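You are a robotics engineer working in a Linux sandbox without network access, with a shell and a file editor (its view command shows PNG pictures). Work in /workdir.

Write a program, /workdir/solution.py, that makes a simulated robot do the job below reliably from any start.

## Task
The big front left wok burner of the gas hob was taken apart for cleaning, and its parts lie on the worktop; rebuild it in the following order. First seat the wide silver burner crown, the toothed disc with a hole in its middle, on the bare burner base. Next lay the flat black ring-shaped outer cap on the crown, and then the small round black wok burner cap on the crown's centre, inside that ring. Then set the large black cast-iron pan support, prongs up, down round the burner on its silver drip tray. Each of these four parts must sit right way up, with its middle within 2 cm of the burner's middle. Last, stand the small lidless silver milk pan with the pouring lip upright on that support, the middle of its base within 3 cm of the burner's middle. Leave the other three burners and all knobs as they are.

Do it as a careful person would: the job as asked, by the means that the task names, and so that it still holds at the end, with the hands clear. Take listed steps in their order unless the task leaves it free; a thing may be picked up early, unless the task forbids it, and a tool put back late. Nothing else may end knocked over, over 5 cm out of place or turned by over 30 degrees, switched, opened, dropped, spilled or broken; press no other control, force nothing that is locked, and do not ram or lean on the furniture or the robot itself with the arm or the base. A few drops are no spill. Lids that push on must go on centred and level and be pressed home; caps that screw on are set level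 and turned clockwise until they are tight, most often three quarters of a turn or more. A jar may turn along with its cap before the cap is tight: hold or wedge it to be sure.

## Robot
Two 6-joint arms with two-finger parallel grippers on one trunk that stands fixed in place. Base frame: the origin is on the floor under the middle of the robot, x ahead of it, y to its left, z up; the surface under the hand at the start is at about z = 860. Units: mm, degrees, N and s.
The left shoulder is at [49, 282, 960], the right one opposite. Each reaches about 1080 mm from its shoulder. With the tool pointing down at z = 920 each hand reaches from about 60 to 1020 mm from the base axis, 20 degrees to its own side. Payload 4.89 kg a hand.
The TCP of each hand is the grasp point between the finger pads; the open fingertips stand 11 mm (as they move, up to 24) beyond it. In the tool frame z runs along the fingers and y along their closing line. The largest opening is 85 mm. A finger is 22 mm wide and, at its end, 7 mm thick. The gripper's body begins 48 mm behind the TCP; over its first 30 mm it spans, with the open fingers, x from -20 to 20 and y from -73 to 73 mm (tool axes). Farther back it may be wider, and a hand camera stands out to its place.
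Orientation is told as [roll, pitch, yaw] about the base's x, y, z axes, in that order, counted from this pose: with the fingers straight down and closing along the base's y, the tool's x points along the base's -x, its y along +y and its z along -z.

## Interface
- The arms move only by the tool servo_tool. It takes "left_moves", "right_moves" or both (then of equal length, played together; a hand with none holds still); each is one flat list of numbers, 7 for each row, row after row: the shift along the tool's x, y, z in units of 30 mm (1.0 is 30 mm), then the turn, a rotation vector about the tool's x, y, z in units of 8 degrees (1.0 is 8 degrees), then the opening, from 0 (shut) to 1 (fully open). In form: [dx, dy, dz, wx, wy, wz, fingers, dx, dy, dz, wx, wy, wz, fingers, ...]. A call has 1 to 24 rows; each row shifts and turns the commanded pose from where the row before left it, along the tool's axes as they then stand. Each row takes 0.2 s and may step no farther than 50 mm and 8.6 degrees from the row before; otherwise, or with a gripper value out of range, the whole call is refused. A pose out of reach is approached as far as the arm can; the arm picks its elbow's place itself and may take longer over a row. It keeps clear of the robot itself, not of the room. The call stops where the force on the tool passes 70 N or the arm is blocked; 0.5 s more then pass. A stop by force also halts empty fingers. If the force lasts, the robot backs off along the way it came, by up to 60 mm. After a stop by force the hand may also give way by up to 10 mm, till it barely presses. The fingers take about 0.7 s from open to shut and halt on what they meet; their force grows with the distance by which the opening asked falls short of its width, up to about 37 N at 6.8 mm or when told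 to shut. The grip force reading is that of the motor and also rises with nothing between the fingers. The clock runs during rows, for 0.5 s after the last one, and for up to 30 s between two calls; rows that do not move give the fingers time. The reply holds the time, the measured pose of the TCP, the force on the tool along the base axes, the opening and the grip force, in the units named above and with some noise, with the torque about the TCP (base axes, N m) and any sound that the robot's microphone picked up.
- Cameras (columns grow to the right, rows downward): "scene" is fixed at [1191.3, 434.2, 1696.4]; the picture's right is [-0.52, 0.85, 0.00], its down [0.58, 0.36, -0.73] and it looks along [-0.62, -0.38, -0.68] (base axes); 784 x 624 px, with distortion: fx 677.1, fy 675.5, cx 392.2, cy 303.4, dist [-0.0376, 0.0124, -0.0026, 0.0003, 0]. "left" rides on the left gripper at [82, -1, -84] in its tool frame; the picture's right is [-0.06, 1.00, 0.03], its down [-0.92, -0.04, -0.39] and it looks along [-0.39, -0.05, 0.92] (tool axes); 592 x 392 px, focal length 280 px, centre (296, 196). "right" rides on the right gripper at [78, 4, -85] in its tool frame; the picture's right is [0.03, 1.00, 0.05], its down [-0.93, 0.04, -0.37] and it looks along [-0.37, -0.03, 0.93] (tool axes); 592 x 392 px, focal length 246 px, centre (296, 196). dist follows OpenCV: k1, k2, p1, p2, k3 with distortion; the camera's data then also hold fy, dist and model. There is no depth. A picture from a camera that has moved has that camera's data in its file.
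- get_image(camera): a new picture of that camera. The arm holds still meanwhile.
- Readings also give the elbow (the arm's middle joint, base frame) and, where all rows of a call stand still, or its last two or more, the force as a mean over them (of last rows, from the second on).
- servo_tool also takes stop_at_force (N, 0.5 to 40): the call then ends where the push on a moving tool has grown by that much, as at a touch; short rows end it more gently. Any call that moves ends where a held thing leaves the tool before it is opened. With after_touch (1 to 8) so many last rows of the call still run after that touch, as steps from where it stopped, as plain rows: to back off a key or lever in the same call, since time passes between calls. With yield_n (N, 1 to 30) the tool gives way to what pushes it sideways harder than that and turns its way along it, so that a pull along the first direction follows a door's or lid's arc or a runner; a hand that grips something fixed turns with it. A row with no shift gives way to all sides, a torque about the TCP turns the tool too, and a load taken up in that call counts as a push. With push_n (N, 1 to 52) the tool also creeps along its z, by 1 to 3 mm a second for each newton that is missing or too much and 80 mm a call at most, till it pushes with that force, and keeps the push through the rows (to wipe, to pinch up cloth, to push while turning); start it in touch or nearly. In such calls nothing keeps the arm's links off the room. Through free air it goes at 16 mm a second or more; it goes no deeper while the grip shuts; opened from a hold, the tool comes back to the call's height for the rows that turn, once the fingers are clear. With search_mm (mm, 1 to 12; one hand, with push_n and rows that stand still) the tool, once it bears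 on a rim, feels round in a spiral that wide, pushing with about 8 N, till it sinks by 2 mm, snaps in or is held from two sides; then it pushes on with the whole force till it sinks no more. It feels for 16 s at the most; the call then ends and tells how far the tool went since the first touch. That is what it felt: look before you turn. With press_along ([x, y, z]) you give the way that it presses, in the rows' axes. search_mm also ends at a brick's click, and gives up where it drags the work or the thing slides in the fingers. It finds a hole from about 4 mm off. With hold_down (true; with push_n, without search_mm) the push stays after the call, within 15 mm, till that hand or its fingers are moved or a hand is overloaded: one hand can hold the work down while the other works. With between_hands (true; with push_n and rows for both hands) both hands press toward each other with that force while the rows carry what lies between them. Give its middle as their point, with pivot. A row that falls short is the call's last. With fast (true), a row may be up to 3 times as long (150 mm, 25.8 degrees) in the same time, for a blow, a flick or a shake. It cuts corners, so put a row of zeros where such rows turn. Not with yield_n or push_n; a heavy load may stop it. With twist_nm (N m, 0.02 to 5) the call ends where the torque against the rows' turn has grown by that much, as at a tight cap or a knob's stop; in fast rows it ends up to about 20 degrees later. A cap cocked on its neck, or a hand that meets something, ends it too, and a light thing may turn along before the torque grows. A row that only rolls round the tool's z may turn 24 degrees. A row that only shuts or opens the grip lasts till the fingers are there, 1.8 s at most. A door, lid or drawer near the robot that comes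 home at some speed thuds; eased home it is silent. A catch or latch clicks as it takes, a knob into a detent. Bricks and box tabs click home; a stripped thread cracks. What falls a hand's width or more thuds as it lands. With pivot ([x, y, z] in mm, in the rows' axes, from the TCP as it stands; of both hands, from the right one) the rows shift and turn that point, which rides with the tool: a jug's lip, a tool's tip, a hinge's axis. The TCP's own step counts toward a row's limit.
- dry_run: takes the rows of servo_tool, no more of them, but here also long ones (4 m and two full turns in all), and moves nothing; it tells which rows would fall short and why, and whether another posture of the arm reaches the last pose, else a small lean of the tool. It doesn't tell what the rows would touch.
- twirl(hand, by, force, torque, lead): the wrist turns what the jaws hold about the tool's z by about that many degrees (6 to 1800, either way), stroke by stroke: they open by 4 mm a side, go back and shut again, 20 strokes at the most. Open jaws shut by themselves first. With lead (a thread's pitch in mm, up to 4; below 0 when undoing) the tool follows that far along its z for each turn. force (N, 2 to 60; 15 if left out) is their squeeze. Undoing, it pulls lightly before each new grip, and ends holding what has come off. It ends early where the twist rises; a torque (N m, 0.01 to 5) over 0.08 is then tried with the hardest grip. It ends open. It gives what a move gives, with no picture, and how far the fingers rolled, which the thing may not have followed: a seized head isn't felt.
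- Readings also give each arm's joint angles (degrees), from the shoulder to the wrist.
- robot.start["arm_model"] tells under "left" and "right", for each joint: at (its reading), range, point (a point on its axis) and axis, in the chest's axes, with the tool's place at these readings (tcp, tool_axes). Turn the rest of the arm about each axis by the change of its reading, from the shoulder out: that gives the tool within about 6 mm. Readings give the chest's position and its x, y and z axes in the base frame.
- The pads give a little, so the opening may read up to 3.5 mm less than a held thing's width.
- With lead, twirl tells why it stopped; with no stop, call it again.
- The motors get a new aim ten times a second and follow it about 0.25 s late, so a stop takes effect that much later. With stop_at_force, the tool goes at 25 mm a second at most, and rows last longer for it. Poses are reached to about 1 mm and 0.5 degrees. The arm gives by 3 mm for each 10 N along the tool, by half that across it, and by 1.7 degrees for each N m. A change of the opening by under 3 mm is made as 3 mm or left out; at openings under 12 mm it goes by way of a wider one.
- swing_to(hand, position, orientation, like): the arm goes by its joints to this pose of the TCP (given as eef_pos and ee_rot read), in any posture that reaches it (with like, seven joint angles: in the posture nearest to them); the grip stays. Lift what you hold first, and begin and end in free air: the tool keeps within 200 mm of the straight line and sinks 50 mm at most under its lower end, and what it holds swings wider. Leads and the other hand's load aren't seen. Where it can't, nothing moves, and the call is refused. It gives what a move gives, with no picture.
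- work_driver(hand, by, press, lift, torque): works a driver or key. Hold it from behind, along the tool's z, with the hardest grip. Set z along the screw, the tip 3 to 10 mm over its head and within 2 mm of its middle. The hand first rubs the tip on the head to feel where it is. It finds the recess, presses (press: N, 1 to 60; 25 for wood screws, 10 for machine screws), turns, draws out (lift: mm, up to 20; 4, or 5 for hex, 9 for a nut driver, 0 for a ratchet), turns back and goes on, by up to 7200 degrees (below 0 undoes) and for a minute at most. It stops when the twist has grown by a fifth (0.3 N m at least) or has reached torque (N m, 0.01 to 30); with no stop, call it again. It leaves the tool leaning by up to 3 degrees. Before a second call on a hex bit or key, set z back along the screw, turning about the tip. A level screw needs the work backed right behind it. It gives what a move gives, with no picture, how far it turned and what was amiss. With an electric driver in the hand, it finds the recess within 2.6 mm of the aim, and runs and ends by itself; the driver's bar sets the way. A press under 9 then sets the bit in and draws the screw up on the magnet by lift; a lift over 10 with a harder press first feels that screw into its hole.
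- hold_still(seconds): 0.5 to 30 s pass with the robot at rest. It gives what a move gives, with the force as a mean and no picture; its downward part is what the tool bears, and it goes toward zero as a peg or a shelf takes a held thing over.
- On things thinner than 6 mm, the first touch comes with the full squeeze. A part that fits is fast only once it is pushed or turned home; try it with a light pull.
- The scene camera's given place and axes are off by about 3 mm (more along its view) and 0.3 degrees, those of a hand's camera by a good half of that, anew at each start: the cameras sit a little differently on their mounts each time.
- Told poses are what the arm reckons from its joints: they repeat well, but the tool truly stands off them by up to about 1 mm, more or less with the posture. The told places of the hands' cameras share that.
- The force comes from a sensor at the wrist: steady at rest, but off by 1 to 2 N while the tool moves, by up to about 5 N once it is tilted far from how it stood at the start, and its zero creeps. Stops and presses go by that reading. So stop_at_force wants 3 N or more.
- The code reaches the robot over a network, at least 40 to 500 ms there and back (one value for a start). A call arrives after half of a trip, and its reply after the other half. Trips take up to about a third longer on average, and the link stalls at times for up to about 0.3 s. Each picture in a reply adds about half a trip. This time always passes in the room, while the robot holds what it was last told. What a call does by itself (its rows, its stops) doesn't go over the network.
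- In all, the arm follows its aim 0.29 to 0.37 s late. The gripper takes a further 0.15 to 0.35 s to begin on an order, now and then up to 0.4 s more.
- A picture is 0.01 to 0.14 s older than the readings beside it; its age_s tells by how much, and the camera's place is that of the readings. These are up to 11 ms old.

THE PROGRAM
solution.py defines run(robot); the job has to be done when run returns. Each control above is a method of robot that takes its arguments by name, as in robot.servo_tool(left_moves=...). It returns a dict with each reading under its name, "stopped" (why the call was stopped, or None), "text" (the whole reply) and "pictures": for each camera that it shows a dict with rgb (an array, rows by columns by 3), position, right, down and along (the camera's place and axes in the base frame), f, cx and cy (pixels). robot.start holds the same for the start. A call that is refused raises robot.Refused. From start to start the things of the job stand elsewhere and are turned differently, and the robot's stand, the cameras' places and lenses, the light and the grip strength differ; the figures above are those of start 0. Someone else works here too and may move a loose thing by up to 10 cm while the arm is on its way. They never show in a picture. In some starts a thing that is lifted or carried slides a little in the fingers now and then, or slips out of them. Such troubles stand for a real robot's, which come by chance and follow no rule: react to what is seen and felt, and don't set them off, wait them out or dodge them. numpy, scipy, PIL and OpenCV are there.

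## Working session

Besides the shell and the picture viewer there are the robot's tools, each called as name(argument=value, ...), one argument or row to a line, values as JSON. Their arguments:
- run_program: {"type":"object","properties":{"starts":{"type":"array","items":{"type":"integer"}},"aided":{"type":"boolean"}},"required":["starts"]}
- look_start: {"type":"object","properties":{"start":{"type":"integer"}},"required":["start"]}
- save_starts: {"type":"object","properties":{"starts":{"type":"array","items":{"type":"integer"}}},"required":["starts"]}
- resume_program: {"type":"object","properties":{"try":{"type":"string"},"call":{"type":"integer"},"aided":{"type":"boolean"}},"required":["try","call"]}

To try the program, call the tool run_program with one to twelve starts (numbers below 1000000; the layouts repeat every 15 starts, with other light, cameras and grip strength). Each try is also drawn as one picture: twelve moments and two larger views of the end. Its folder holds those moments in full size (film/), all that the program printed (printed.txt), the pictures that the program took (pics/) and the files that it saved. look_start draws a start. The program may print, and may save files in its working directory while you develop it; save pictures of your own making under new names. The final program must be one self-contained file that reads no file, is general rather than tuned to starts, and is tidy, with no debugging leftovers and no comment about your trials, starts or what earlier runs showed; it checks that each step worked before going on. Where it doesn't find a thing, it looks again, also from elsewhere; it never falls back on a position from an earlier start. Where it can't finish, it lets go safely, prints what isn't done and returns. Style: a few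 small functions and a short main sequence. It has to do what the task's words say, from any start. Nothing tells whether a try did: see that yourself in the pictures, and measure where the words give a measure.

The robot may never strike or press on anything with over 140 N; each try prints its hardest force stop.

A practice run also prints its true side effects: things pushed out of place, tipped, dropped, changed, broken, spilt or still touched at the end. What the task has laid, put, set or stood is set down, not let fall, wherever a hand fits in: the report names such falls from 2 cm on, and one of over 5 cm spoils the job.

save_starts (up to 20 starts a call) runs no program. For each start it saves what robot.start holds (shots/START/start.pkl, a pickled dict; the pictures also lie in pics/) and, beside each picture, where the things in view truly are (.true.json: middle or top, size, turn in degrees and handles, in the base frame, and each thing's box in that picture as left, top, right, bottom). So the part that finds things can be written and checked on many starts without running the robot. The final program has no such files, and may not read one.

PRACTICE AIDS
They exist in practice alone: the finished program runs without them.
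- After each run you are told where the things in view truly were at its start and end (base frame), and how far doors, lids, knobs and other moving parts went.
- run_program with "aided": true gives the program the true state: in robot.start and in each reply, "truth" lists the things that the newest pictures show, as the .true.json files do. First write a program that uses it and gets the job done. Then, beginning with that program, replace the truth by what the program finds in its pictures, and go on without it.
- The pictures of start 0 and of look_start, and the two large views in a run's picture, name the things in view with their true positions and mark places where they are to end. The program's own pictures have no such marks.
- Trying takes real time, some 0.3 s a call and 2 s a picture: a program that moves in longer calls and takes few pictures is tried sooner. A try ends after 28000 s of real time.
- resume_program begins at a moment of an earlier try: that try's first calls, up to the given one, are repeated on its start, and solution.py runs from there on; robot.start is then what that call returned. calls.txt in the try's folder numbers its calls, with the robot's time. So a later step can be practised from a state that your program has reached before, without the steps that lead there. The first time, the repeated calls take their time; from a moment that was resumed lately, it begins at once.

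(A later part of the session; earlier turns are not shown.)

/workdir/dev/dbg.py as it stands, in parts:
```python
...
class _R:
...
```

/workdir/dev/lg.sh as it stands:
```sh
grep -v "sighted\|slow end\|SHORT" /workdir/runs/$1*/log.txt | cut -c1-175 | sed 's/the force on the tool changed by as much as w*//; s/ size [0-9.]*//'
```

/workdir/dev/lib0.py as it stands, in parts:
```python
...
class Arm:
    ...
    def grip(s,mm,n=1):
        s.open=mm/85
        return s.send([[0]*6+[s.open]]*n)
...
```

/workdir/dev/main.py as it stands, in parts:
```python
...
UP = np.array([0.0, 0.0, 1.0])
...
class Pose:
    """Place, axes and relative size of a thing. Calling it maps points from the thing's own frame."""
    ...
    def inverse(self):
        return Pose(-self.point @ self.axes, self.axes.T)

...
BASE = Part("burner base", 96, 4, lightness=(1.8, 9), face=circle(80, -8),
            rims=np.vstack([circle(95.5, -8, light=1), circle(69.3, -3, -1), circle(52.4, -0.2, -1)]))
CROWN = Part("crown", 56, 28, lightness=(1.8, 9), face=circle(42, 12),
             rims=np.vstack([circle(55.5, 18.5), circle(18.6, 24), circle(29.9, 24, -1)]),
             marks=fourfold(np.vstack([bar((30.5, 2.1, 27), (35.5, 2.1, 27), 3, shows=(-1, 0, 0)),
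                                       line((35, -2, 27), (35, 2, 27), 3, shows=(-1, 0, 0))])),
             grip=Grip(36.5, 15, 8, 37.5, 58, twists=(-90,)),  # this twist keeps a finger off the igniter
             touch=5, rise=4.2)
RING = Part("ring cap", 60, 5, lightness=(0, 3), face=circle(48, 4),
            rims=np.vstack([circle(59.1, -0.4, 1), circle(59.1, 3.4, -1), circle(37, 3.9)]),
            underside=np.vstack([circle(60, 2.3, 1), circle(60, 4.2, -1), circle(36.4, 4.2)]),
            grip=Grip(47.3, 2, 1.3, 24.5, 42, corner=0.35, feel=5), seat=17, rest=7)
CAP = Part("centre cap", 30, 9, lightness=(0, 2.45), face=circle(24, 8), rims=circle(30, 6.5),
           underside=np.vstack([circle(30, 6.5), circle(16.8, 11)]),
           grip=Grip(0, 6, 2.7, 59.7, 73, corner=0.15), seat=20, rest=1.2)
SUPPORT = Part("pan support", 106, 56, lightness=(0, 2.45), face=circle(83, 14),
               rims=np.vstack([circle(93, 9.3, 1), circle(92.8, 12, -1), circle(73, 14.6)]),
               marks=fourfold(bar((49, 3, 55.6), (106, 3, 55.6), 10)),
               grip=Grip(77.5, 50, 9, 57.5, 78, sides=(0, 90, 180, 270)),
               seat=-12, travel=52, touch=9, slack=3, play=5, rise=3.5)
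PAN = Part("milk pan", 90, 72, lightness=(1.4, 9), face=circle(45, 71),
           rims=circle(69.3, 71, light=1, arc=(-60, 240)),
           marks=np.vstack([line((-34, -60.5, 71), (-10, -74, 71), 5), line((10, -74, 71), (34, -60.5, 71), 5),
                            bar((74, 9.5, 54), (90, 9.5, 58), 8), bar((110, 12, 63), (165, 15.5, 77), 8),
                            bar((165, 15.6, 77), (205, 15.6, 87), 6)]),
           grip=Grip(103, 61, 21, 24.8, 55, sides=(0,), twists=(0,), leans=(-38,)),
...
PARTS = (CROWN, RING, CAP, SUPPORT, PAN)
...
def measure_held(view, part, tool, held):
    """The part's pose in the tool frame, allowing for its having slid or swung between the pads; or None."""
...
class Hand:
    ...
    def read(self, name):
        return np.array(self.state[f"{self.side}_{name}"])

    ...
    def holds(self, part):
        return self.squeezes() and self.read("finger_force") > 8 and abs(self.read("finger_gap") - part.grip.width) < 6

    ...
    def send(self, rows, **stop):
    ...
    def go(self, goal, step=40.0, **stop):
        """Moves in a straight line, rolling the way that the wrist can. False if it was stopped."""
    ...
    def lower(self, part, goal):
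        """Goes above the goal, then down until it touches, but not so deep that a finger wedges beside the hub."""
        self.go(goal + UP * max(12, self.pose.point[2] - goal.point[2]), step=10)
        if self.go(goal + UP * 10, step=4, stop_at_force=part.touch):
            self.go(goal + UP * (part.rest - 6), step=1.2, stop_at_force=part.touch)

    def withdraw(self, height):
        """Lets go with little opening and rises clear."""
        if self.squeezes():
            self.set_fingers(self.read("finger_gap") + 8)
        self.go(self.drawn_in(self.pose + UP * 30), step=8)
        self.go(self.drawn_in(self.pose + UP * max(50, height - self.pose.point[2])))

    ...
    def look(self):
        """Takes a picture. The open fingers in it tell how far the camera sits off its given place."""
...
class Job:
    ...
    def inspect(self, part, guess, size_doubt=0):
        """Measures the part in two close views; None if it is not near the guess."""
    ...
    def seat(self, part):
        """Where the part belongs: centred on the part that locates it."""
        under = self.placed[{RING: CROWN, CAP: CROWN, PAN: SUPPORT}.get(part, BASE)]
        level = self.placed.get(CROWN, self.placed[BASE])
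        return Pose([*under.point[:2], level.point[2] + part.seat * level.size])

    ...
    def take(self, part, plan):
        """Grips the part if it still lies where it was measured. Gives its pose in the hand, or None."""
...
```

View /tmp/a.png

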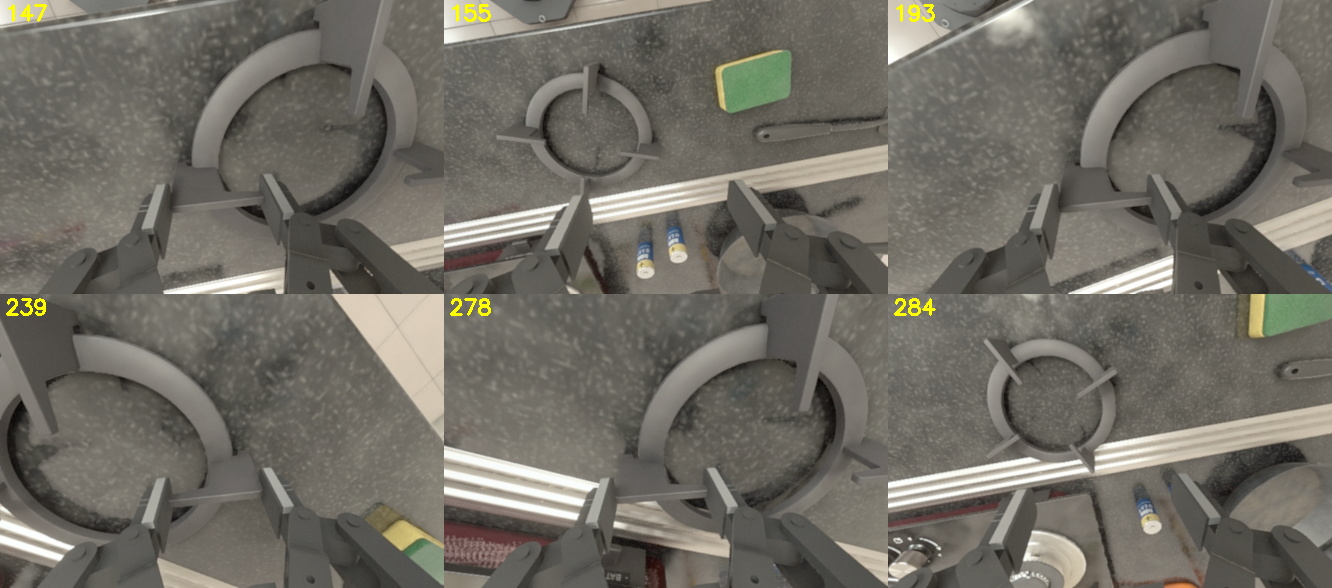

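run_program(
  starts=[75014],
  aided=true,
)

```text
start 75014: the program ran to its end; ended at 1192 s after 660 calls; force stops 0; side effects: none; picture: runs/060_start75014/film.png
truly, at the start (base frame, mm): wok burner crown middle [541.0, 119.0, 882.0], turned -130.0 degrees; wok burner base top [848.0, 219.0, 937.0], turned -84.0 degrees; ring-shaped outer burner cap middle [595.0, -33.0, 869.0], turned 96.0 degrees; wok burner head top [541.0, 119.0, 887.0], turned -130.0 degrees; wok burner cap middle [673.0, -260.0, 872.0], turned -5.0 degrees; large pan support middle [476.0, 413.0, 895.0], turned 135.0 degrees; wok burner drip tray top [848.0, 219.0, 925.0], turned -84.0 degrees; milk pan middle [523.0, -441.0, 917.0], turned -95.0 degrees; wok burner top [476.0, 413.0, 923.0], turned 136.0 degrees; back right burner knob middle [786.0, -73.0, 946.0], turned to 0.0 degrees (shut 0.0, open 180.0); small burner knob middle [792.0, -134.0, 946.0], turned to 0.0 degrees (shut 0.0, open 180.0); back left burner knob middle [780.0, -12.0, 946.0], turned to 0.0 degrees (shut 0.0, open 180.0); back right burner knob top middle [786.0, -73.0, 933.0], slid to -0.0 (shut 0.0, open 3.0); small burner knob top middle [792.0, -134.0, 933.0], slid to -0.0 (shut 0.0, open 3.0); back left burner knob top middle [780.0, -12.0, 933.0], slid to -0.0 (shut 0.0, open 3.0); wok burner knob middle [774.0, 48.0, 946.0], turned to 0.0 degrees (shut 0.0, open 180.0)
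truly, at the end (base frame, mm): wok burner crown middle [848.0, 219.0, 952.0], turned -109.0 degrees; wok burner base top [848.0, 219.0, 937.0], turned -84.0 degrees; ring-shaped outer burner cap middle [847.0, 218.0, 957.0], turned 155.0 degrees; wok burner head top [848.0, 219.0, 957.0], turned -109.0 degrees; wok burner cap middle [848.0, 219.0, 962.0], turned 5.0 degrees; large pan support middle [561.0, 303.0, 898.0], turned -16.0 degrees; wok burner drip tray top [848.0, 219.0, 925.0], turned -84.0 degrees; milk pan middle [523.0, -441.0, 917.0], turned -95.0 degrees; wok burner top [560.0, 303.0, 925.0], turned -15.0 degrees; sponge middle [442.0, 631.0, 884.0]; measuring jug middle [584.0, -818.0, 940.0], turned -60.0 degrees
truly, parts that move: back right burner knob turns from 0 (shut) to 180 (open) degrees: 0 at the start, 0 to 0 on the way, 0 at the end; small burner knob turns from 0 (shut) to 180 (open) degrees: 0 at the start, 0 to 0 on the way, -0 at the end; back left burner knob turns from 0 (shut) to 180 (open) degrees: 0 at the start, 0 to 0 on the way, 0 at the end; back right burner knob top slides from 0 (shut) to 3 (open) mm: -0 at the start, -0 to -0 on the way, -0 at the end; small burner knob top slides from 0 (shut) to 3 (open) mm: -0 at the start, -0 to -0 on the way, -0 at the end; back left burner knob top slides from 0 (shut) to 3 (open) mm: -0 at the start, -0 to -0 on the way, -0 at the end; wok burner knob turns from 0 (shut) to 180 (open) degrees: 0 at the start, 0 to 0 on the way, 0 at the end; battery drawer slides from 0 (shut) to 82 (open) mm: 0 at the start, 0 to 0 on the way, 0 at the end
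Stopped: the pan support could not be seated. Not in place: pan support, milk pan
end 1191.4 s, 173 pictures
```

```bash
cd /workdir/dev && cp main.py ../solution.py; d=$(ls -t ../runs | head -1); echo $d; sh lg.sh $d | grep "take True" | head -4; sh lg.sh $d | sed -n '/plan pan support/,$p' | grep -v "pre v\|cap" | cut -c1-150 | head -24
```

```text
060_start75014
   63    take True gap 36.7 N 22.7 off [0.4 0.4 0.6]
  126    take True gap 25.2 N 21.8 off [ 0.2  0.6 -0.6]
  186    take True gap 59.8 N 21.5 off [-0.   0.2  1. ]
  227    take True gap 59.5 N 22.1 off [0.3 0.1 0.4]
  393  plan pan support ('left', 'sides 90 120 lean 0 twist -90') goal [847.5 218.3 924.6]
  408    held v57 [475.2 413.5 868.6] tilt 0.4 yaw 90 slid [-1.2  0.4 -1.3] [ 0.5 -0.  -0.4] sh 0.47 0.45 0.43 0.44 | TRUE [476.  413.  867.2] tilt 0 
  408    take True gap 58.1 N 21.7 off [-0.4  1.4 -0.3]
  415      stop row 3 (left hand): the held thing left the tool; the commanded p [ 522.6  364.8 1023.4] F [-0.3  0.3 -1.2] gap 45.2
  422  measure v58 pan support None sh 0.25 | TRUE [560.  296.  870.2] tilt 1 yaw 165.0
  458  measure v67 pan support [559.9 296.  869.7] tilt 1.1 yaw 119 sh 0.84 | TRUE [560.  297.  870.2] tilt 1 yaw 165.0
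  464  plan pan support ('left', 'sides -61 -150 lean 0 twist 90') goal [847.5 218.3 924.6]
  482    held v72 [560.7 296.7 869.5] tilt 1.1 yaw -61 slid [-0.4  0.3  0.1] [-0.5 -0.   0.2] sh 0.69 0.69 0.67 0.38 | TRUE [560.  297.  870.2] tilt 1
  482    take True gap 58.1 N 21.7 off [0.6 0.7 0.4]
  487      stop row 5 (left hand): the held thing left the tool; the commanded p [560.7 238.8 964.1] F [-0.2  0.1 -0.9] gap 45.2
  495  measure v73 pan support [556.9 311.9 869.7] tilt 1.8 yaw 102 sh 0.84 | TRUE [557.  313.  870.2] tilt 2 yaw 147.0
  495  plan pan support ('left', 'sides -78 -150 lean 0 twist 90') goal [847.5 218.3 924.6]
  510    held v76 [557.5 312.  869.6] tilt 1.4 yaw -78 slid [-0.1  0.2  0.8] [-0.7  0.2  0.2] sh 0.66 0.39 0.66 0.43 | TRUE [557.  313.  870.2] tilt 1
  510    take True gap 58.1 N 21.4 off [0.4 0.  0.7]
  515      stop row 4 (left hand): the held thing left the tool; the commanded p [546.4 244.8 966.3] F [-0.1 -0.1 -0.8] gap 45.2
  523  measure v77 pan support [555.9 320.4 869.8] tilt 1.2 yaw 90 sh 0.82 | TRUE [556.  321.  870.2] tilt 1 yaw 135.0
  523  plan pan support ('left', 'sides 90 120 lean 0 twist -90') goal [847.5 218.3 924.6]
  538    held v80 [555.8 321.7 870.6] tilt 1.1 yaw 90 slid [-1.5  0.8 -1.1] [-0.1 -0.2 -0.4] sh 0.66 0.40 0.52 0.47 | TRUE [556.  321.  870.2] tilt 1 
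  538    take True gap 58.1 N 21.8 off [-1.   0.4  0. ]
  545      stop row 3 (left hand): the held thing left the tool; the commanded p [ 522.4  364.6 1018.4] F [-0.3 -0.3 -1.1] gap 45.2
  553  measure v81 pan support [560.2 295.4 869.7] tilt 1.3 yaw -61 sh 0.85 | TRUE [560.  296.  870.2] tilt 1 yaw 164.0
  553  plan pan support ('left', 'sides -61 -150 lean 0 twist 90') goal [847.5 218.3 924.6]
  568    held v84 [561.4 295.4 869.8] tilt 1.2 yaw -61 slid [-1.4  0.  -0.6] [-0.8 -0.1  0.4] sh 0.69 0.68 0.42 0.42 | TRUE [561.  296.  870.2] tilt 1
  568    take True gap 58.1 N 22.1 off [ 0.3 -0.1  0.1]
```

```bash
cd /workdir/dev
cat > t_depth.py <<'E'


def run(robot):
    from dataclasses import replace
    job = Job(_R(robot))
    job.placed = {BASE: Pose([848, 219, 937]), CROWN: Pose([847, 218, 937]), RING: Pose([847, 218, 954]), CAP: Pose([847, 218, 957])}
    job.worktop = 867
    job.sighted = {p: [] for p in PARTS}
    def trial(part, pose, tag):
        pose = job.inspect(part, pose, 2)
        if not pose: print(tag, 'not seen'); return
        plan = job.plan(part, pose, job.seat(part)); hand = plan.hand
        held = job.take(part, plan); out = []
        if hand.holds(part):
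            held = held or plan.grip.inverse()
            hand.go(hand.pose + UP * 20, step=6); hand.go(hand.pose + UP * 20, step=25)
            for k in range(4):
                hand.go(hand.pose + np.array([0, 50 * (-1) ** k, 0]), step=25); hand.send([[0] * 6] * 10)
                seen = measure_held(hand.look(), part, hand.pose, held) if hand.holds(part) else None
                out.append('lost' if not hand.holds(part) else seen and round((hand.pose @ seen).tilt, 1))
            out.append(hand.read('ft_force'))
            hand.lower(part, plan.start @ (seen.inverse() if seen else plan.grip))
        print(tag, 'gap', hand.read('finger_gap'), 'N', hand.read('finger_force'), 'tilt', *out)
        hand.withdraw(job.worktop + 150)
        return pose
    pose = Pose([476, 413, 867])
    for tip in (25, 29, 33, 36):
        object.__setattr__(SUPPORT, 'grip', replace(SUPPORT.grip, height=tip + 9))
        pose = trial(SUPPORT, pose, tip) or pose
    job.placed[SUPPORT] = Pose([848, 219, 925])
    trial(PAN, Pose([533, -365, 867]), 'pan')
E
cat main.py dbg.py t_depth.py > ../solution.py; cd ..; python -c "import solution"
```

```text
(no output)
```

resume_program(
  try="058_start75014",
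  call=112,
  aided=true,
)

```text
start 75014: the program ran to its end; ended at 509 s after 161 calls; force stops 0; side effects: none; picture: runs/061_start75014/film.png
truly, at the start (base frame, mm): wok burner crown middle [541.0, 119.0, 882.0], turned -130.0 degrees; wok burner base top [848.0, 219.0, 937.0], turned -84.0 degrees; ring-shaped outer burner cap middle [595.0, -33.0, 869.0], turned 96.0 degrees; wok burner head top [541.0, 119.0, 887.0], turned -130.0 degrees; wok burner cap middle [673.0, -260.0, 872.0], turned -5.0 degrees; large pan support middle [476.0, 413.0, 895.0], turned 135.0 degrees; wok burner drip tray top [848.0, 219.0, 925.0], turned -84.0 degrees; milk pan middle [523.0, -441.0, 917.0], turned -95.0 degrees; wok burner top [476.0, 413.0, 923.0], turned 136.0 degrees; back right burner knob middle [786.0, -73.0, 946.0], turned to 0.0 degrees (shut 0.0, open 180.0); small burner knob middle [792.0, -134.0, 946.0], turned to 0.0 degrees (shut 0.0, open 180.0); back left burner knob middle [780.0, -12.0, 946.0], turned to 0.0 degrees (shut 0.0, open 180.0); back right burner knob top middle [786.0, -73.0, 933.0], slid to -0.0 (shut 0.0, open 3.0); small burner knob top middle [792.0, -134.0, 933.0], slid to -0.0 (shut 0.0, open 3.0); back left burner knob top middle [780.0, -12.0, 933.0], slid to -0.0 (shut 0.0, open 3.0); wok burner knob middle [774.0, 48.0, 946.0], turned to 0.0 degrees (shut 0.0, open 180.0)
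truly, at the end (base frame, mm): wok burner crown middle [847.0, 218.0, 952.0], turned -108.0 degrees; wok burner base top [848.0, 219.0, 937.0], turned -84.0 degrees; ring-shaped outer burner cap middle [847.0, 218.0, 957.0], turned 160.0 degrees; wok burner head top [847.0, 218.0, 957.0], turned -108.0 degrees; wok burner cap middle [847.0, 219.0, 962.0], turned -175.0 degrees; large pan support middle [472.0, 407.0, 895.0], turned 136.0 degrees; wok burner drip tray top [848.0, 219.0, 925.0], turned -84.0 degrees; milk pan middle [523.0, -443.0, 917.0], turned -95.0 degrees; wok burner top [472.0, 407.0, 923.0], turned 137.0 degrees; measuring jug middle [584.0, -818.0, 940.0], turned -60.0 degrees; sponge middle [442.0, 631.0, 884.0]; small burner knob middle [792.0, -134.0, 946.0], turned to 0.0 degrees (shut 0.0, open 180.0); small burner knob top middle [792.0, -134.0, 933.0], slid to -0.0 (shut 0.0, open 3.0)
truly, parts that move: back right burner knob turns from 0 (shut) to 180 (open) degrees: 0 at the start, 0 to 0 on the way, 0 at the end; small burner knob turns from 0 (shut) to 180 (open) degrees: 0 at the start, 0 to 0 on the way, 0 at the end; back left burner knob turns from 0 (shut) to 180 (open) degrees: 0 at the start, 0 to 0 on the way, -0 at the end; back right burner knob top slides from 0 (shut) to 3 (open) mm: -0 at the start, -0 to -0 on the way, -0 at the end; small burner knob top slides from 0 (shut) to 3 (open) mm: -0 at the start, -0 to -0 on the way, -0 at the end; back left burner knob top slides from 0 (shut) to 3 (open) mm: -0 at the start, -0 to -0 on the way, -0 at the end; wok burner knob turns from 0 (shut) to 180 (open) degrees: 0 at the start, 0 to 0 on the way, 0 at the end; battery drawer slides from 0 (shut) to 82 (open) mm: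 0 at the start, 0 to 0 on the way, 0 at the end
25 gap 57.5 N 21.7 tilt 0.3 0.1 0.1 0.1 [ 0.4  0.6 -7.5]
29 gap 57.5 N 21.3 tilt 0.2 0.4 0.2 0.4 [ 0.2  0.3 -7.6]
33 gap 58.5 N 21.9 tilt 3.0 2.7 3.0 2.7 [-0.1 -0.1 -7.2]
36 gap 58.1 N 21.3 tilt 1.3 1.2 1.4 1.2 [-0.7  0.  -7.1]
pan gap 24.8 N 21.6 tilt 0.4 0.5 0.1 0.6 [ 0.6  1.3 -5.2]
```

```bash
cd /workdir && cp dev/main_v14.py solution.py
```

```text
(no output)
```

```bash
cd /workdir/dev; wc main.py; cat main.py
```

```text
  798  5163 41258 main.py
"""Rebuilds the wok burner (crown, ring cap, centre cap, pan support) and stands the milk pan on it.

Things are found and measured by fitting models of their edges to the hand cameras' pictures.
Each one is measured again in the hand, lowered by touch and checked by eye before the next is fetched.
Units: mm, degrees, N.
"""
import itertools
from dataclasses import dataclass, field

import cv2
import numpy as np
from scipy.spatial.transform import Rotation

UP = np.array([0.0, 0.0, 1.0])
FINGERS_DOWN = np.diag([-1.0, 1.0, -1.0])
FULLY_OPEN = 85.0
SQUEEZE = 12  # how far under a part's width the fingers are told to shut
BURNER_HEIGHT = 70  # top of the burner base above the worktop
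HOB_FRONT = 180  # from the burner's middle to the strip in front of the hob


class Unfinished(Exception):
    """The job cannot go on."""


# ---------------------------------------------------------------- geometry

def heading(degrees):
    angle = np.radians(degrees)
    return np.stack([np.cos(angle), np.sin(angle), 0 * angle], -1)


def bearing(vector):
    return np.degrees(np.arctan2(vector[1], vector[0]))


def across(vector):
    """Horizontal length."""
    return np.hypot(vector[0], vector[1])


def turn(vector):
    return Rotation.from_rotvec(vector, degrees=True).as_matrix()


def turn_vector(axes):
    return Rotation.from_matrix(axes).as_rotvec(degrees=True)


def grid(spans, pitches):
    """All shifts within the given spans along x, y and z."""
    return np.stack(np.meshgrid(*(np.arange(-s, s + 0.1, p) for s, p in zip(spans, pitches))), -1).reshape(-1, 3)


class Pose:
    """Place, axes and relative size of a thing. Calling it maps points from the thing's own frame."""

    def __init__(self, point=(0, 0, 0), axes=np.eye(3), size=1.0):
        self.point, self.axes, self.size = np.array(point, float), axes, size

    def __call__(self, points):
        return self.size * np.asarray(points) @ self.axes.T + self.point

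    def __matmul__(self, other):
        return Pose(self.axes @ other.point + self.point, self.axes @ other.axes, other.size)

    def __add__(self, shift):
        return Pose(self.point + shift, self.axes, self.size)

    def at(self, height):
        return self + UP * (height - self.point[2])

    def inverse(self):
        return Pose(-self.point @ self.axes, self.axes.T)

    def turned(self, vector):
        return Pose(self.point, self.axes @ turn(vector), self.size)

    def changed(self, by):
        """Shifted, turned and resized (in percent) by these seven numbers."""
        return Pose(self.point + by[:3], self.axes @ turn(by[3:6]), self.size + by[6] / 100)

    @property
    def tilt(self):
        return np.degrees(np.arctan2(across(self.axes[:, 2]), self.axes[2, 2]))


# ---------------------------------------------------------------- models
# An edge is a row of: point, direction, the side it shows to (zero: all) and 1 if it is lighter inside.

def circle(radius, height, shows=0, light=0, arc=(0, 360)):
    out = heading(np.arange(*arc, 4.0))
    return np.c_[out * radius + UP * height, np.cross(UP, out), out * shows, np.full(len(out), light)]


def line(start, end, count, shows=(0, 0, 0), light=0):
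    way = np.subtract(end, start) / np.linalg.norm(np.subtract(end, start))
    return np.c_[np.linspace(start, end, count + 2)[1:-1], np.tile([*way, *shows, light], (count, 1))]


def bar(start, end, count, shows=(0, 0, 0)):
    """Both flanks of something that runs outward along x."""
    return np.vstack([line(np.multiply(start, [1, s, 1]), np.multiply(end, [1, s, 1]), count, shows) for s in (1, -1)])


def fourfold(edges):
    turned = [(edges[:, :9].reshape(-1, 3) @ turn(UP * angle)).reshape(-1, 9) for angle in (0, 90, 180, 270)]
    return np.c_[np.vstack(turned), np.tile(edges[:, 9], 4)]


def finger_strip(y):
    """The light flank of an open finger, in the tool frame."""
    corners = [(10.5, y - 2.65, -26.4), (10.5, y + 2.65, -26.4), (10.5, y + 2.65, 8.2), (10.5, y - 2.65, 8.2)]
    return np.vstack([line(corners[i - 1], corners[i], 8, light=1) for i in range(4)])


def finger_length(gap):
    """How far the fingertips stand beyond the TCP."""
    return np.interp(gap, [12, 24, 35, 45, 60, 70, 85], [24.2, 23.8, 22.9, 21.7, 18.8, 16.2, 10.7])


@dataclass(frozen=True)
class Grip:
    radius: float  # the point between the pads: out from the part's middle
    height: float  # and above its foot
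    depth: float  # how far the fingertips reach past that point
    width: float
    opening: float
    sides: tuple = tuple(range(0, 360, 15))
    twists: tuple = (90, -90)
    leans: tuple = tuple(range(-50, 31, 5))  # below zero, the camera rises
    corner: float = 0  # leaning pads hold a thin part toward their lower corner, by this much a degree
    feel: float = 0  # how much farther the fingers go down to feel for the surface under it

    def tool(self, twist, lean, size):
        """The tool's pose in the part's frame."""
        axes = turn(UP * twist) @ turn([0, -lean, 0]) @ FINGERS_DOWN
        pad = [max(lean * self.corner, -10.5), 0, finger_length(self.width) - self.depth]
        return Pose(size * np.array([self.radius, 0, self.height]) - axes @ pad, axes)

    def overturned(self, pose):
        """The part's pose, turned upside down about the level of the grip."""
        return pose @ Pose(2 * self.height * UP, turn([180, 0, 0]), pose.size)


@dataclass(frozen=True, eq=False)
class Part:
    name: str
    radius: float
    height: float
    rims: np.ndarray  # its round edges
    face: np.ndarray  # where its colour shows
    lightness: tuple  # the range of that colour, relative to the dark worktop
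    marks: np.ndarray = field(default_factory=lambda: np.zeros((0, 10)))  # the edges that tell its turn
    underside: np.ndarray = None  # the edges that it shows when it lies upside down
    grip: Grip = None
    seat: float = 0  # its foot above the burner base when in place
    travel: float = 44  # and when carried over the burner, with room to sag in the fingers
    rest: float = 0  # the fingers meet the crown's hub this far before it is seated
    touch: float = 4  # the force at which it has arrived
    slack: float = 2.5  # how far above its seat that may be
    play: float = 3  # how far off its seat's middle it may be seen
    rise: float = 3  # and its rim off its height

    @property
    def edges(self):
        return np.vstack([self.rims, self.marks])


FINGERS = np.vstack([finger_strip(47), finger_strip(-47)])
BASE = Part("burner base", 96, 4, lightness=(1.8, 9), face=circle(80, -8),
            rims=np.vstack([circle(95.5, -8, light=1), circle(69.3, -3, -1), circle(52.4, -0.2, -1)]))
CROWN = Part("crown", 56, 28, lightness=(1.8, 9), face=circle(42, 12),
             rims=np.vstack([circle(55.5, 18.5), circle(18.6, 24), circle(29.9, 24, -1)]),
             marks=fourfold(np.vstack([bar((30.5, 2.1, 27), (35.5, 2.1, 27), 3, shows=(-1, 0, 0)),
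                                       line((35, -2, 27), (35, 2, 27), 3, shows=(-1, 0, 0))])),
             grip=Grip(36.5, 15, 8, 37.5, 58, twists=(-90,)),  # this twist keeps a finger off the igniter
             touch=5, rise=4.2)
RING = Part("ring cap", 60, 5, lightness=(0, 3), face=circle(48, 4),
            rims=np.vstack([circle(59.1, -0.4, 1), circle(59.1, 3.4, -1), circle(37, 3.9)]),
            underside=np.vstack([circle(60, 2.3, 1), circle(60, 4.2, -1), circle(36.4, 4.2)]),
            grip=Grip(47.3, 2, 1.3, 24.5, 42, corner=0.35, feel=5), seat=17, rest=7)
CAP = Part("centre cap", 30, 9, lightness=(0, 2.45), face=circle(24, 8), rims=circle(30, 6.5),
           underside=np.vstack([circle(30, 6.5), circle(16.8, 11)]),
           grip=Grip(0, 6, 2.7, 59.7, 73, corner=0.15), seat=20, rest=1.2)
SUPPORT = Part("pan support", 106, 56, lightness=(0, 2.45), face=circle(83, 14),
               rims=np.vstack([circle(93, 9.3, 1), circle(92.8, 12, -1), circle(73, 14.6)]),
               marks=fourfold(bar((49, 3, 55.6), (106, 3, 55.6), 10)),
               grip=Grip(77.5, 50, 9, 57.5, 78, sides=(0, 90, 180, 270)),
               seat=-12, travel=52, touch=9, slack=3, play=5, rise=3.5)
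PAN = Part("milk pan", 90, 72, lightness=(1.4, 9), face=circle(45, 71),
           rims=circle(69.3, 71, light=1, arc=(-60, 240)),
           marks=np.vstack([line((-34, -60.5, 71), (-10, -74, 71), 5), line((10, -74, 71), (34, -60.5, 71), 5),
                            bar((74, 9.5, 54), (90, 9.5, 58), 8), bar((110, 12, 63), (165, 15.5, 77), 8),
                            bar((165, 15.6, 77), (205, 15.6, 87), 6)]),
           grip=Grip(103, 61, 21, 24.8, 55, sides=(0,), twists=(0,), leans=(-38,)),
           seat=43.5, travel=80, touch=7, slack=7, play=12, rise=9)
PARTS = (CROWN, RING, CAP, SUPPORT, PAN)


# ---------------------------------------------------------------- seeing

def sample(image, pixels, how=cv2.INTER_LINEAR):
    values = cv2.remap(image, np.float32(pixels).reshape(len(pixels), -1, 2), None, how)
    return values.reshape(pixels.shape[:-1] + image.shape[2:])


class View:
    """A picture from a hand camera, with the means to compare edge models with it."""

    def __init__(self, picture):
        self.eye = np.array(picture["position"], float)
        self.axes = np.array([picture[name] for name in ("right", "down", "along")])
        self.focal, self.middle = picture["f"], np.array([picture["cx"], picture["cy"]]) - 0.5
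        self.grey = cv2.GaussianBlur(np.float32(picture["rgb"]).mean(2), (0, 0), 0.7)
        self.clear = np.ones_like(self.grey)
        rows, columns = np.indices(self.grey.shape)
        dx, dy = (cv2.Sobel(self.grey, cv2.CV_32F, i, 1 - i, scale=1 / 8) for i in (1, 0))
        dz = -(dx * (columns - self.middle[0]) + dy * (rows - self.middle[1])) / self.focal
        slope = np.dstack([dx, dy, dz]) @ (self.axes @ [1, 1j, 0])
        grain = slope ** 2 / (abs(slope) ** 2 + 9)  # edge direction in the level plane, as a doubled angle
        self.grain = cv2.GaussianBlur(np.float32(np.dstack([grain.real, grain.imag])), (0, 0), 0.7)

    def project(self, points):
        seen = (points - self.eye) @ self.axes.T
        return self.middle + self.focal * seen[..., :2] / np.maximum(seen[..., 2:], 1)

    def hide_fingers(self, tool, gap):
        tip, pad = finger_length(gap), gap / 2
        sections = [(12, pad + 9, tip + 2), (13, pad + 11, tip - 36), (16, pad + 24, tip - 42), (22, 75, -62)]
        for side, first in itertools.product((1, -1), range(3)):
            corners = [(s * x, side * y, z) for x, outer, z in sections[first:first + 2]
                       for y in (pad - 1, outer) for s in (1, -1)]
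            cv2.fillConvexPoly(self.clear, cv2.convexHull(np.int32(self.project(tool(corners)))), 0)
        self.grain *= self.clear[..., None]

    def facing(self, edges, pose):
        return edges[np.sum(edges[:, 6:9] @ pose.axes.T * (self.eye - pose(edges[:, :3])), 1) >= 0]

    def agreement(self, edges, pose, shifts=np.zeros((1, 3))):
        """For each shift of the pose, how well the picture's edges run along the model's (at most 1)."""
        edges = self.facing(edges, pose)
        grain = -(edges[:, 3:6] @ pose.axes.T @ [1, 1j, 0]) ** 2
        weights, points = np.c_[grain.real, grain.imag].ravel() / len(edges), pose(edges[:, :3])
        return np.concatenate([sample(self.grain, self.project(points + some[:, None])).reshape(len(some), -1) @ weights
                               for some in np.array_split(shifts, len(shifts) // 1000 + 1)])

    def match(self, edges, pose, reach):
        """The model's edge points in view, their normals, the miss to the picture's edges and how clear those are."""
        edges = self.facing(edges, pose)
        pixels = self.project(pose(edges[:, :3]))
        along = self.project(pose(edges[:, :3] + edges[:, 3:6])) - pixels
        along /= np.linalg.norm(along, axis=1, keepdims=True) + 1e-9
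        normals = along[:, ::-1] * [-1, 1]
        steps = np.arange(-2 * reach - 1, 2 * reach + 1.1, 0.25)
        spots = pixels[:, None] + steps[:, None] * normals[:, None]
        grey = np.mean([sample(self.grey, spots + k * along[:, None], cv2.INTER_CUBIC) for k in (-1.5, 0, 1.5)], 0)
        fall = (grey[:, :-4] - grey[:, 4:]) * (sample(self.clear, spots)[:, 2:-2] > 0.99)
        fall = np.where(edges[:, 9:], np.maximum(fall, 0), abs(fall))
        peaks = fall[:, 1:-1] * (fall[:, 1:-1] > fall[:, :-2]) * (fall[:, 1:-1] >= fall[:, 2:])
        best = np.argmax(peaks * np.exp(-0.5 * (steps[3:-3] / reach) ** 2), 1)
        power = peaks[np.arange(len(best)), best] ** 2
        shown = sample(self.clear, pixels) > 0.99
        return edges[shown, :3], normals[shown], steps[3:-3][best][shown], (power / (power + 9))[shown]

    def shows_colour(self, part, pose):
        """Whether the picture is as light or as dark there as this part."""
        pixels = self.project(pose(part.face[:, :3]))
        grey = sample(self.grey, pixels)[sample(self.clear, pixels) > 0.99]
        if len(grey) < 10:
            return False
        lightness = np.median(grey) / np.percentile(self.grey[self.clear > 0], 35)
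        return part.lightness[0] < lightness < part.lightness[1]


def fit(views, edges, guess, doubt, reaches=(3, 2, 1.5, 1, 1)):
    """Refines a pose, given its doubt in place, tilt, yaw and size. Also gives the share of edges confirmed."""
    stiffness = (np.repeat(doubt, [3, 2, 1, 1]) + 1e-6) ** -2
    change = np.zeros(7)
    for reach in reaches:
        pose, nudged = guess.changed(change), [guess.changed(change + 0.01 * d) for d in np.eye(7)]
        terms, shares = [], []
        for view in views:
            points, normals, miss, clarity = view.match(edges, pose, reach)
            moves = np.array([view.project(other(points)) for other in nudged]) - view.project(pose(points))
            terms.append((np.sum(moves * normals, 2).T / 0.01, miss, clarity))
            shares.append(clarity @ (abs(miss) < 0.8) / max(len(miss), len(edges) / 4))
        slopes, miss, clarity = map(np.concatenate, zip(*terms))
        step = np.zeros(7)
        for width in (2 * reach, reach, reach / 2, reach / 2):
            weighted = slopes.T * clarity / (1 + ((miss - slopes @ step) / width) ** 2) ** 2
            step = np.linalg.solve(weighted @ slopes + np.diag(stiffness), weighted @ miss - stiffness * change)
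        change += step
    return guess.changed(change), min(shares)


def best_guesses(views, edges, guesses, shifts=np.zeros((1, 3))):
    """The guesses, each moved by the shift that suits it most, best first."""
    scores = np.array([sum(view.agreement(edges, guess, shifts) for view in views) for guess in guesses])
    return [guesses[i] + shifts[scores[i].argmax()] for i in np.argsort(-scores.max(1))]


def sightings(views, part, heights):
    """Places between these heights where at least two of the views show the part, likeliest first."""
    found = []
    for view in views:
        middle = view.eye + view.axes[2] * (np.mean(heights) - view.eye[2]) / view.axes[2, 2] - [50, 0, 0]
< truncated lines 310-525 >
... and taker.go(giver.pose @ opposite, step=5, stop_at_force=8)):
        taker.set_fingers(part.grip.width - SQUEEZE)
    (giver if taker.holds(part) else taker).set_fingers(part.grip.opening)
    taker.go(taker.pose + back, step=10)
    giver.go(Pose(meeting.point - [0, 300 * side, 0], FINGERS_DOWN))
    taker.go(Pose(meeting.point + [0, 150 * side, -100], FINGERS_DOWN))
    return taker.holds(part)


@dataclass
class Plan:
    hand: Hand
    last_hand: Hand  # the one that sets the part down
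    start: Pose  # the part, turned so that its x points to where it is gripped
    goal: Pose
    grip: Pose  # the tool in that frame


# ---------------------------------------------------------------- the job

class Job:
    STATIONS = ((530, -470), (530, -170), (800, -140), (530, 460), (840, 340), (840, 100), (530, 150))

    def __init__(self, robot):
        self.hands = [Hand(robot, "left"), Hand(robot, "right")]
        self.worktop = 860.0
        self.views, self.sighted = [], {}  # the last survey
        self.placed = {}
        self.origins = {}  # where each part lay, and so left room on the worktop
        self.bumps = []  # where a finger met something on its way to a part
        self.moves_left = 30

    def use(self, hand):
        """Gets the other hand out of this one's way."""
        for other in self.hands:
            if other is not hand:
                other.park()
        return hand

    def hand_near(self, point):
        return self.use(min(self.hands, key=lambda hand: across(point - hand.base)))

    def survey(self, shift):
        points = [np.array([x, y, self.worktop]) + shift for x, y in self.STATIONS]
        self.views, self.sighted = [self.hand_near(point).look_at(point, 440) for point in points], {}

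    def is_loose(self, pose):
        """False for places inside the hob and for those of the like parts of the other burners."""
        x, y, z = pose.point - self.placed[BASE].point
        return not (x > -110 and y < 150 and z < -30) and not (x > -40 and z > -2 and np.hypot(x, y) > 160)

    def candidates(self, part):
        """The distinct places where the last survey shows the part, likeliest first."""
        if part not in self.sighted:
            places = self.sighted[part] = []
            for pose in sightings(self.views, part, self.worktop + np.array((42, 98) if part is BASE else (0, 84))):
                if (part is BASE or self.is_loose(pose)) and all(across(pose.point - p.point) > 25 for p in places):
                    places.append(pose)
        return self.sighted[part]

    def inspect(self, part, guess, size_doubt=0):
        """Measures the part in two close views; None if it is not near the guess."""
        hand = self.hand_near(guess.point)
        distance = max(2.3 * part.radius + part.height, self.worktop + 240 - guess.point[2])
        views = [hand.look_at(guess.point, distance, aside * distance) for aside in (-0.23, 0.23)]
        pose = measure(views, part, guess, size_doubt=size_doubt)
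        if pose and part in (RING, CAP, SUPPORT) and across(pose.point - self.seat(part).point) < 8:
            self.review(views)
        return pose if pose and (part is BASE or self.is_loose(pose)) else None

    def review(self, views):
        """Follows the crown, which shifts in its play when touched. Once the ring is on, that shows it best."""
        if RING in self.placed:
            before = self.placed[RING]
            after = self.placed[RING] = measure(views, RING, before, size_doubt=0) or before
        else:
            before = self.placed[CROWN]
            after = fit(views, CROWN.edges, before, (2, 0.5, 3, 0))[0]
        self.placed[CROWN] += (after.point - before.point) * [1, 1, 0]

    def find(self, part):
        """Surveys afresh, and from elsewhere, until the part is confirmed from close by."""
        for attempt in range(5):
            if attempt or not self.views:
                self.survey(heading(140 * attempt) * 15 * attempt)
            guesses = self.candidates(part)[:2 + attempt]
            if attempt == 1 and part is not BASE:  # a survey misses what leans on the burner
                guesses += [Pose(self.placed[BASE].point + heading(side) * 55 + UP * 5) for side in range(0, 360, 45)]
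            for guess in guesses:
                pose = self.inspect(part, guess, size_doubt=2)
                if pose:
                    return pose
        raise Unfinished(f"the {part.name} was not found")

    def find_burner(self):
        self.placed[BASE] = self.find(BASE)
        self.worktop = self.placed[BASE].point[2] - BURNER_HEIGHT

    def seat(self, part):
        """Where the part belongs: centred on the part that locates it."""
        under = self.placed[{RING: CROWN, CAP: CROWN, PAN: SUPPORT}.get(part, BASE)]
        level = self.placed.get(CROWN, self.placed[BASE])
        return Pose([*under.point[:2], level.point[2] + part.seat * level.size])

    def is_seated(self, part, pose):
        """Whether the part lies level on its seat and has not tipped the ring under it."""
        off = pose.point - self.seat(part).point
        rise = abs(off[2]) + part.radius * np.radians(pose.tilt)
        return across(off) < part.play and rise < part.rise and self.placed.get(RING, pose).tilt < 4

    def loose_parts(self, part):
        """The tops and radii of the other parts that still lie about."""
        return [(pose.point + UP * other.height, other.radius) for other in PARTS
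                if other is not part and other not in self.placed for pose in self.candidates(other)[:1]]

    def obstacles(self, part):
        lugs = self.placed[CROWN](heading(np.arange(0, 360, 90)) * 33 + UP * 28) if CROWN in self.placed else []
        hob = (self.placed[BASE].point + [3000 - HOB_FRONT, 0, -12], 3000)
        return [hob] + self.loose_parts(part) + [(lug, 3) for lug in lugs] + [(bump, 10) for bump in self.bumps]

    def hover(self, part, goal):
        """The pose above a goal at which the carried part clears all that is on the burner."""
        return goal.at(self.placed[BASE].point[2] + part.travel)

    def plan(self, part, start, goal):
        """The easiest way to take the part from start to goal, or None. Flat on its face, it should change hands."""
        obstacles, grip, best = self.obstacles(part), part.grip, (np.inf, None)
        ways = [(hand, hand, lean) for hand in self.hands for lean in grip.leans]
        if start.tilt > 170:
            ways += [(*hands, 0) for hands in itertools.permutations(self.hands)]
        if start.tilt > 90:
            start = grip.overturned(start)
        if part.radius * np.radians(start.tilt) < 2:  # too little to tell from level
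            start = Pose(start.point, turn(UP * bearing(start.axes[:, 0])), start.size)
        starts = [start.turned(UP * side) for side in grip.sides]
        goals = [Pose(goal.point, turn(UP * side), start.size) for side in range(0, 360, 10)]
        rise = self.hover(part, goal).point[2] - goal.point[2]
        for (hand, last, lean), twist in itertools.product(ways, grip.twists):
            tool = grip.tool(twist, lean, start.size)
            takes = [hand.strain(pose @ tool, 30) + 3 * crowding(pose @ tool, grip, obstacles)
                     - 2 * grip.radius * pose.axes[2, 0] for pose in starts]
            puts = [last.strain(pose @ tool, rise) + 3 * crowding(pose @ tool, grip, obstacles) for pose in goals]
            cost = min(takes) + min(puts) + 1.5 * abs(lean) + 30 * (last is not self.hands[0]) + 150 * (last is hand)
            if cost < best[0]:
                best = cost, Plan(hand, last, starts[np.argmin(takes)], goals[np.argmin(puts)], tool)
        return best[1]

    def take(self, part, plan):
        """Grips the part if it still lies where it was measured. Gives its pose in the hand, or None."""
        hand, grasp = self.use(plan.hand), plan.start @ plan.grip
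        hand.opening = FULLY_OPEN
        hand.go(hand.drawn_in(grasp + UP * 115))
        hand.go(hand.drawn_in(grasp + UP * 75))
        pose, share = fit([hand.look()], part.edges, plan.start, (3, 0.5, 0.5, 0))
        off = pose.point - plan.start.point
        if share < 0.45 or np.linalg.norm(off) > 12:
            return None
        off[2] -= np.clip(off[2], -2, 2)  # one view tells the height only roughly
        if not hand.pinch(part, grasp + off):
            outer_finger = plan.start.axes[:, 0] * part.grip.opening / 2
            self.bumps.append(hand.pose([0, 0, finger_length(part.grip.opening)]) + outer_finger)
            return None
        return measure_held(hand.look(), part, hand.pose, plan.grip.inverse() @ Pose(size=plan.start.size))

    def route(self, part, plan):
        """The part's way to above its goal: low over the worktop, then across the hob's edge clear of the knobs."""
        start, over = plan.start, self.hover(part, plan.goal)
        high = max(start.point[2] + 35, over.point[2] + 12)
        near, far = sorted((start.point, over.point), key=lambda point: point[0])
        if far[0] - near[0] < HOB_FRONT + 20:
            return [start.at(high), over]
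        corner = Pose([far[0] - HOB_FRONT - part.radius, np.clip(near[1], far[1] - 80, far[1] + 80), high], over.axes)
        way = np.linspace(start.point, corner.point, 30)
        tops = [top[2] + 25 for top, radius in self.loose_parts(part)
                if across((way - top).T).min() < radius + part.radius + 40]
        leaves_hob = start.point[0] > over.point[0]
        handle_swings = part is PAN and start.axes[:, 0] @ over.axes[:, 0] < 0.3
        low = high if leaves_hob or handle_swings else max([start.point[2] + 35] + tops)
        return [start.at(low), corner.at(low), corner, over]

    def carry(self, part, plan):
        """Lifts the part gently and brings it over its goal. False if it was lost or stopped on the way."""
        hand = plan.hand
        return (hand.go(hand.pose + UP * 20, step=6)
                and all(hand.go(hand.drawn_in(pose @ plan.grip), step=25) for pose in self.route(part, plan)))

    def set_down(self, part, plan, held):
        """Centres the part by eye and lowers it by touch. While it stops short, it tries nearby, then the best spot."""
        hand, seen, shortfalls = plan.hand, held, []
        lowest = (plan.goal @ plan.grip).point[2] + part.rest
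        shifts = [UP * 0] * 2 + [heading(side) * part.play * 0.4 for side in (0, 120, 240, 60, 180, 300)]
        for attempt in range(len(shifts) + 1):
            if attempt:
                hand.go(hand.pose + UP * 10, step=5)
            seen = measure_held(hand.look(), part, hand.pose, held) or seen
            tool = (plan.goal + shifts[attempt if attempt < len(shifts) else np.argmin(shortfalls)]) @ seen.inverse()
            tool += UP * max(0, lowest - tool.point[2])
            hand.lower(part, tool)
            shortfalls.append(hand.pose.point[2] - tool.point[2])
            if not hand.holds(part) or shortfalls[-1] < part.slack:
                return

    def centre_crown(self, ring):
        """Slides the crown back onto its seat by its hole, for a ring that has sunk onto it cannot be gripped."""
        seat = self.seat(CROWN).point
        hand, off = self.hand_near(seat), (ring.point - seat) * [1, 1, 0]
        centred = hand.above(seat + UP * 22, [0, 0, finger_length(0) - 4])
        hand.set_fingers(0)
        if hand.go(hand.drawn_in(centred + off + UP * 25)) and hand.go(centred + off, step=2, stop_at_force=4):
            hand.set_fingers(12)
            hand.go(centred + heading(bearing(off)) * -3, step=0.6, stop_at_force=10)
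            hand.set_fingers(0)
            self.placed[CROWN].point[:2] = seat[:2]
        hand.withdraw(self.worktop + 150)

    def move(self, part, plan):
        """Carries out the plan. Gives the part's pose afterwards, or None if it has to be searched for."""
        hand, held = plan.hand, self.take(part, plan)
        if held and hand is not plan.last_hand and hand_over(part, hand, plan.last_hand, plan.grip):
            hand = self.use(plan.last_hand)
            plan = Plan(hand, hand, plan.goal, plan.goal, plan.grip)
        if held and hand is plan.last_hand and self.carry(part, plan):
            self.set_down(part, plan, held)
        elif held and hand.holds(part):
            hand.lower(part, plan.start @ plan.grip)
        hand.withdraw(self.worktop + 150)
        if part is RING and not held and across(plan.start.point - self.seat(RING).point) < 20:
            self.centre_crown(plan.start)
        return self.inspect(part, min(plan.start, plan.goal, key=lambda end: across(end.point - hand.pose.point)))

    def spare_places(self, part, pose):
        """Freed places on the worktop, away from this pose; first those known to be wide enough for the part."""
        freed = [other for other in reversed(self.origins) if other is part or other in self.placed]
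        places = [self.origins[other] for other in sorted(freed, key=lambda other: other.radius < part.radius)]
        return [place for place in places if across(place.point - pose.point) > 100]

    def next_plan(self, part, pose, aside):
        """To the seat, or to a spare place if that is asked for or if no hand reaches both ends."""
        goals = self.spare_places(part, pose)
        goals.insert(len(goals) if aside else 0, self.seat(part))
        plan = next(filter(None, (self.plan(part, pose, goal) for goal in goals)), None)
        if not plan or not self.moves_left:
            raise Unfinished(f"the {part.name} " + ("could not be seated" if plan else "is out of reach"))
        self.moves_left -= 1
        return plan

    def install(self, part):
        """Brings the part to its seat. If it went astray or will not sit, what it rests on is checked again first."""
        pose = self.inspect(part, self.placed.pop(part)) if part in self.placed else self.find(part)
        doubt = 0
        while not (pose and self.is_seated(part, pose)):
            if not pose:
                self.survey(0)
                pose, doubt = self.find(part), 3
                continue
            self.origins.setdefault(part, pose)
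            off = across(pose.point - self.seat(part).point)
            if off < part.radius + 100:
                doubt += 1 if off < 8 else 3
            elif doubt >= 3:
                doubt = 0
                self.find_burner() if part is CROWN else self.install(PARTS[PARTS.index(part) - 1])
            pose = self.move(part, self.next_plan(part, pose, aside=doubt >= 3 or pose.tilt > 90))
        self.placed[part], self.bumps = pose, []


def run(robot):
    job = Job(robot)
    try:
        job.find_burner()
        for part in PARTS:
            job.install(part)
    except Unfinished as trouble:
        print(f"Stopped: {trouble}. Not in place:", ", ".join(part.name for part in PARTS if part not in job.placed))
    for hand in job.hands:
        hand.park()
```

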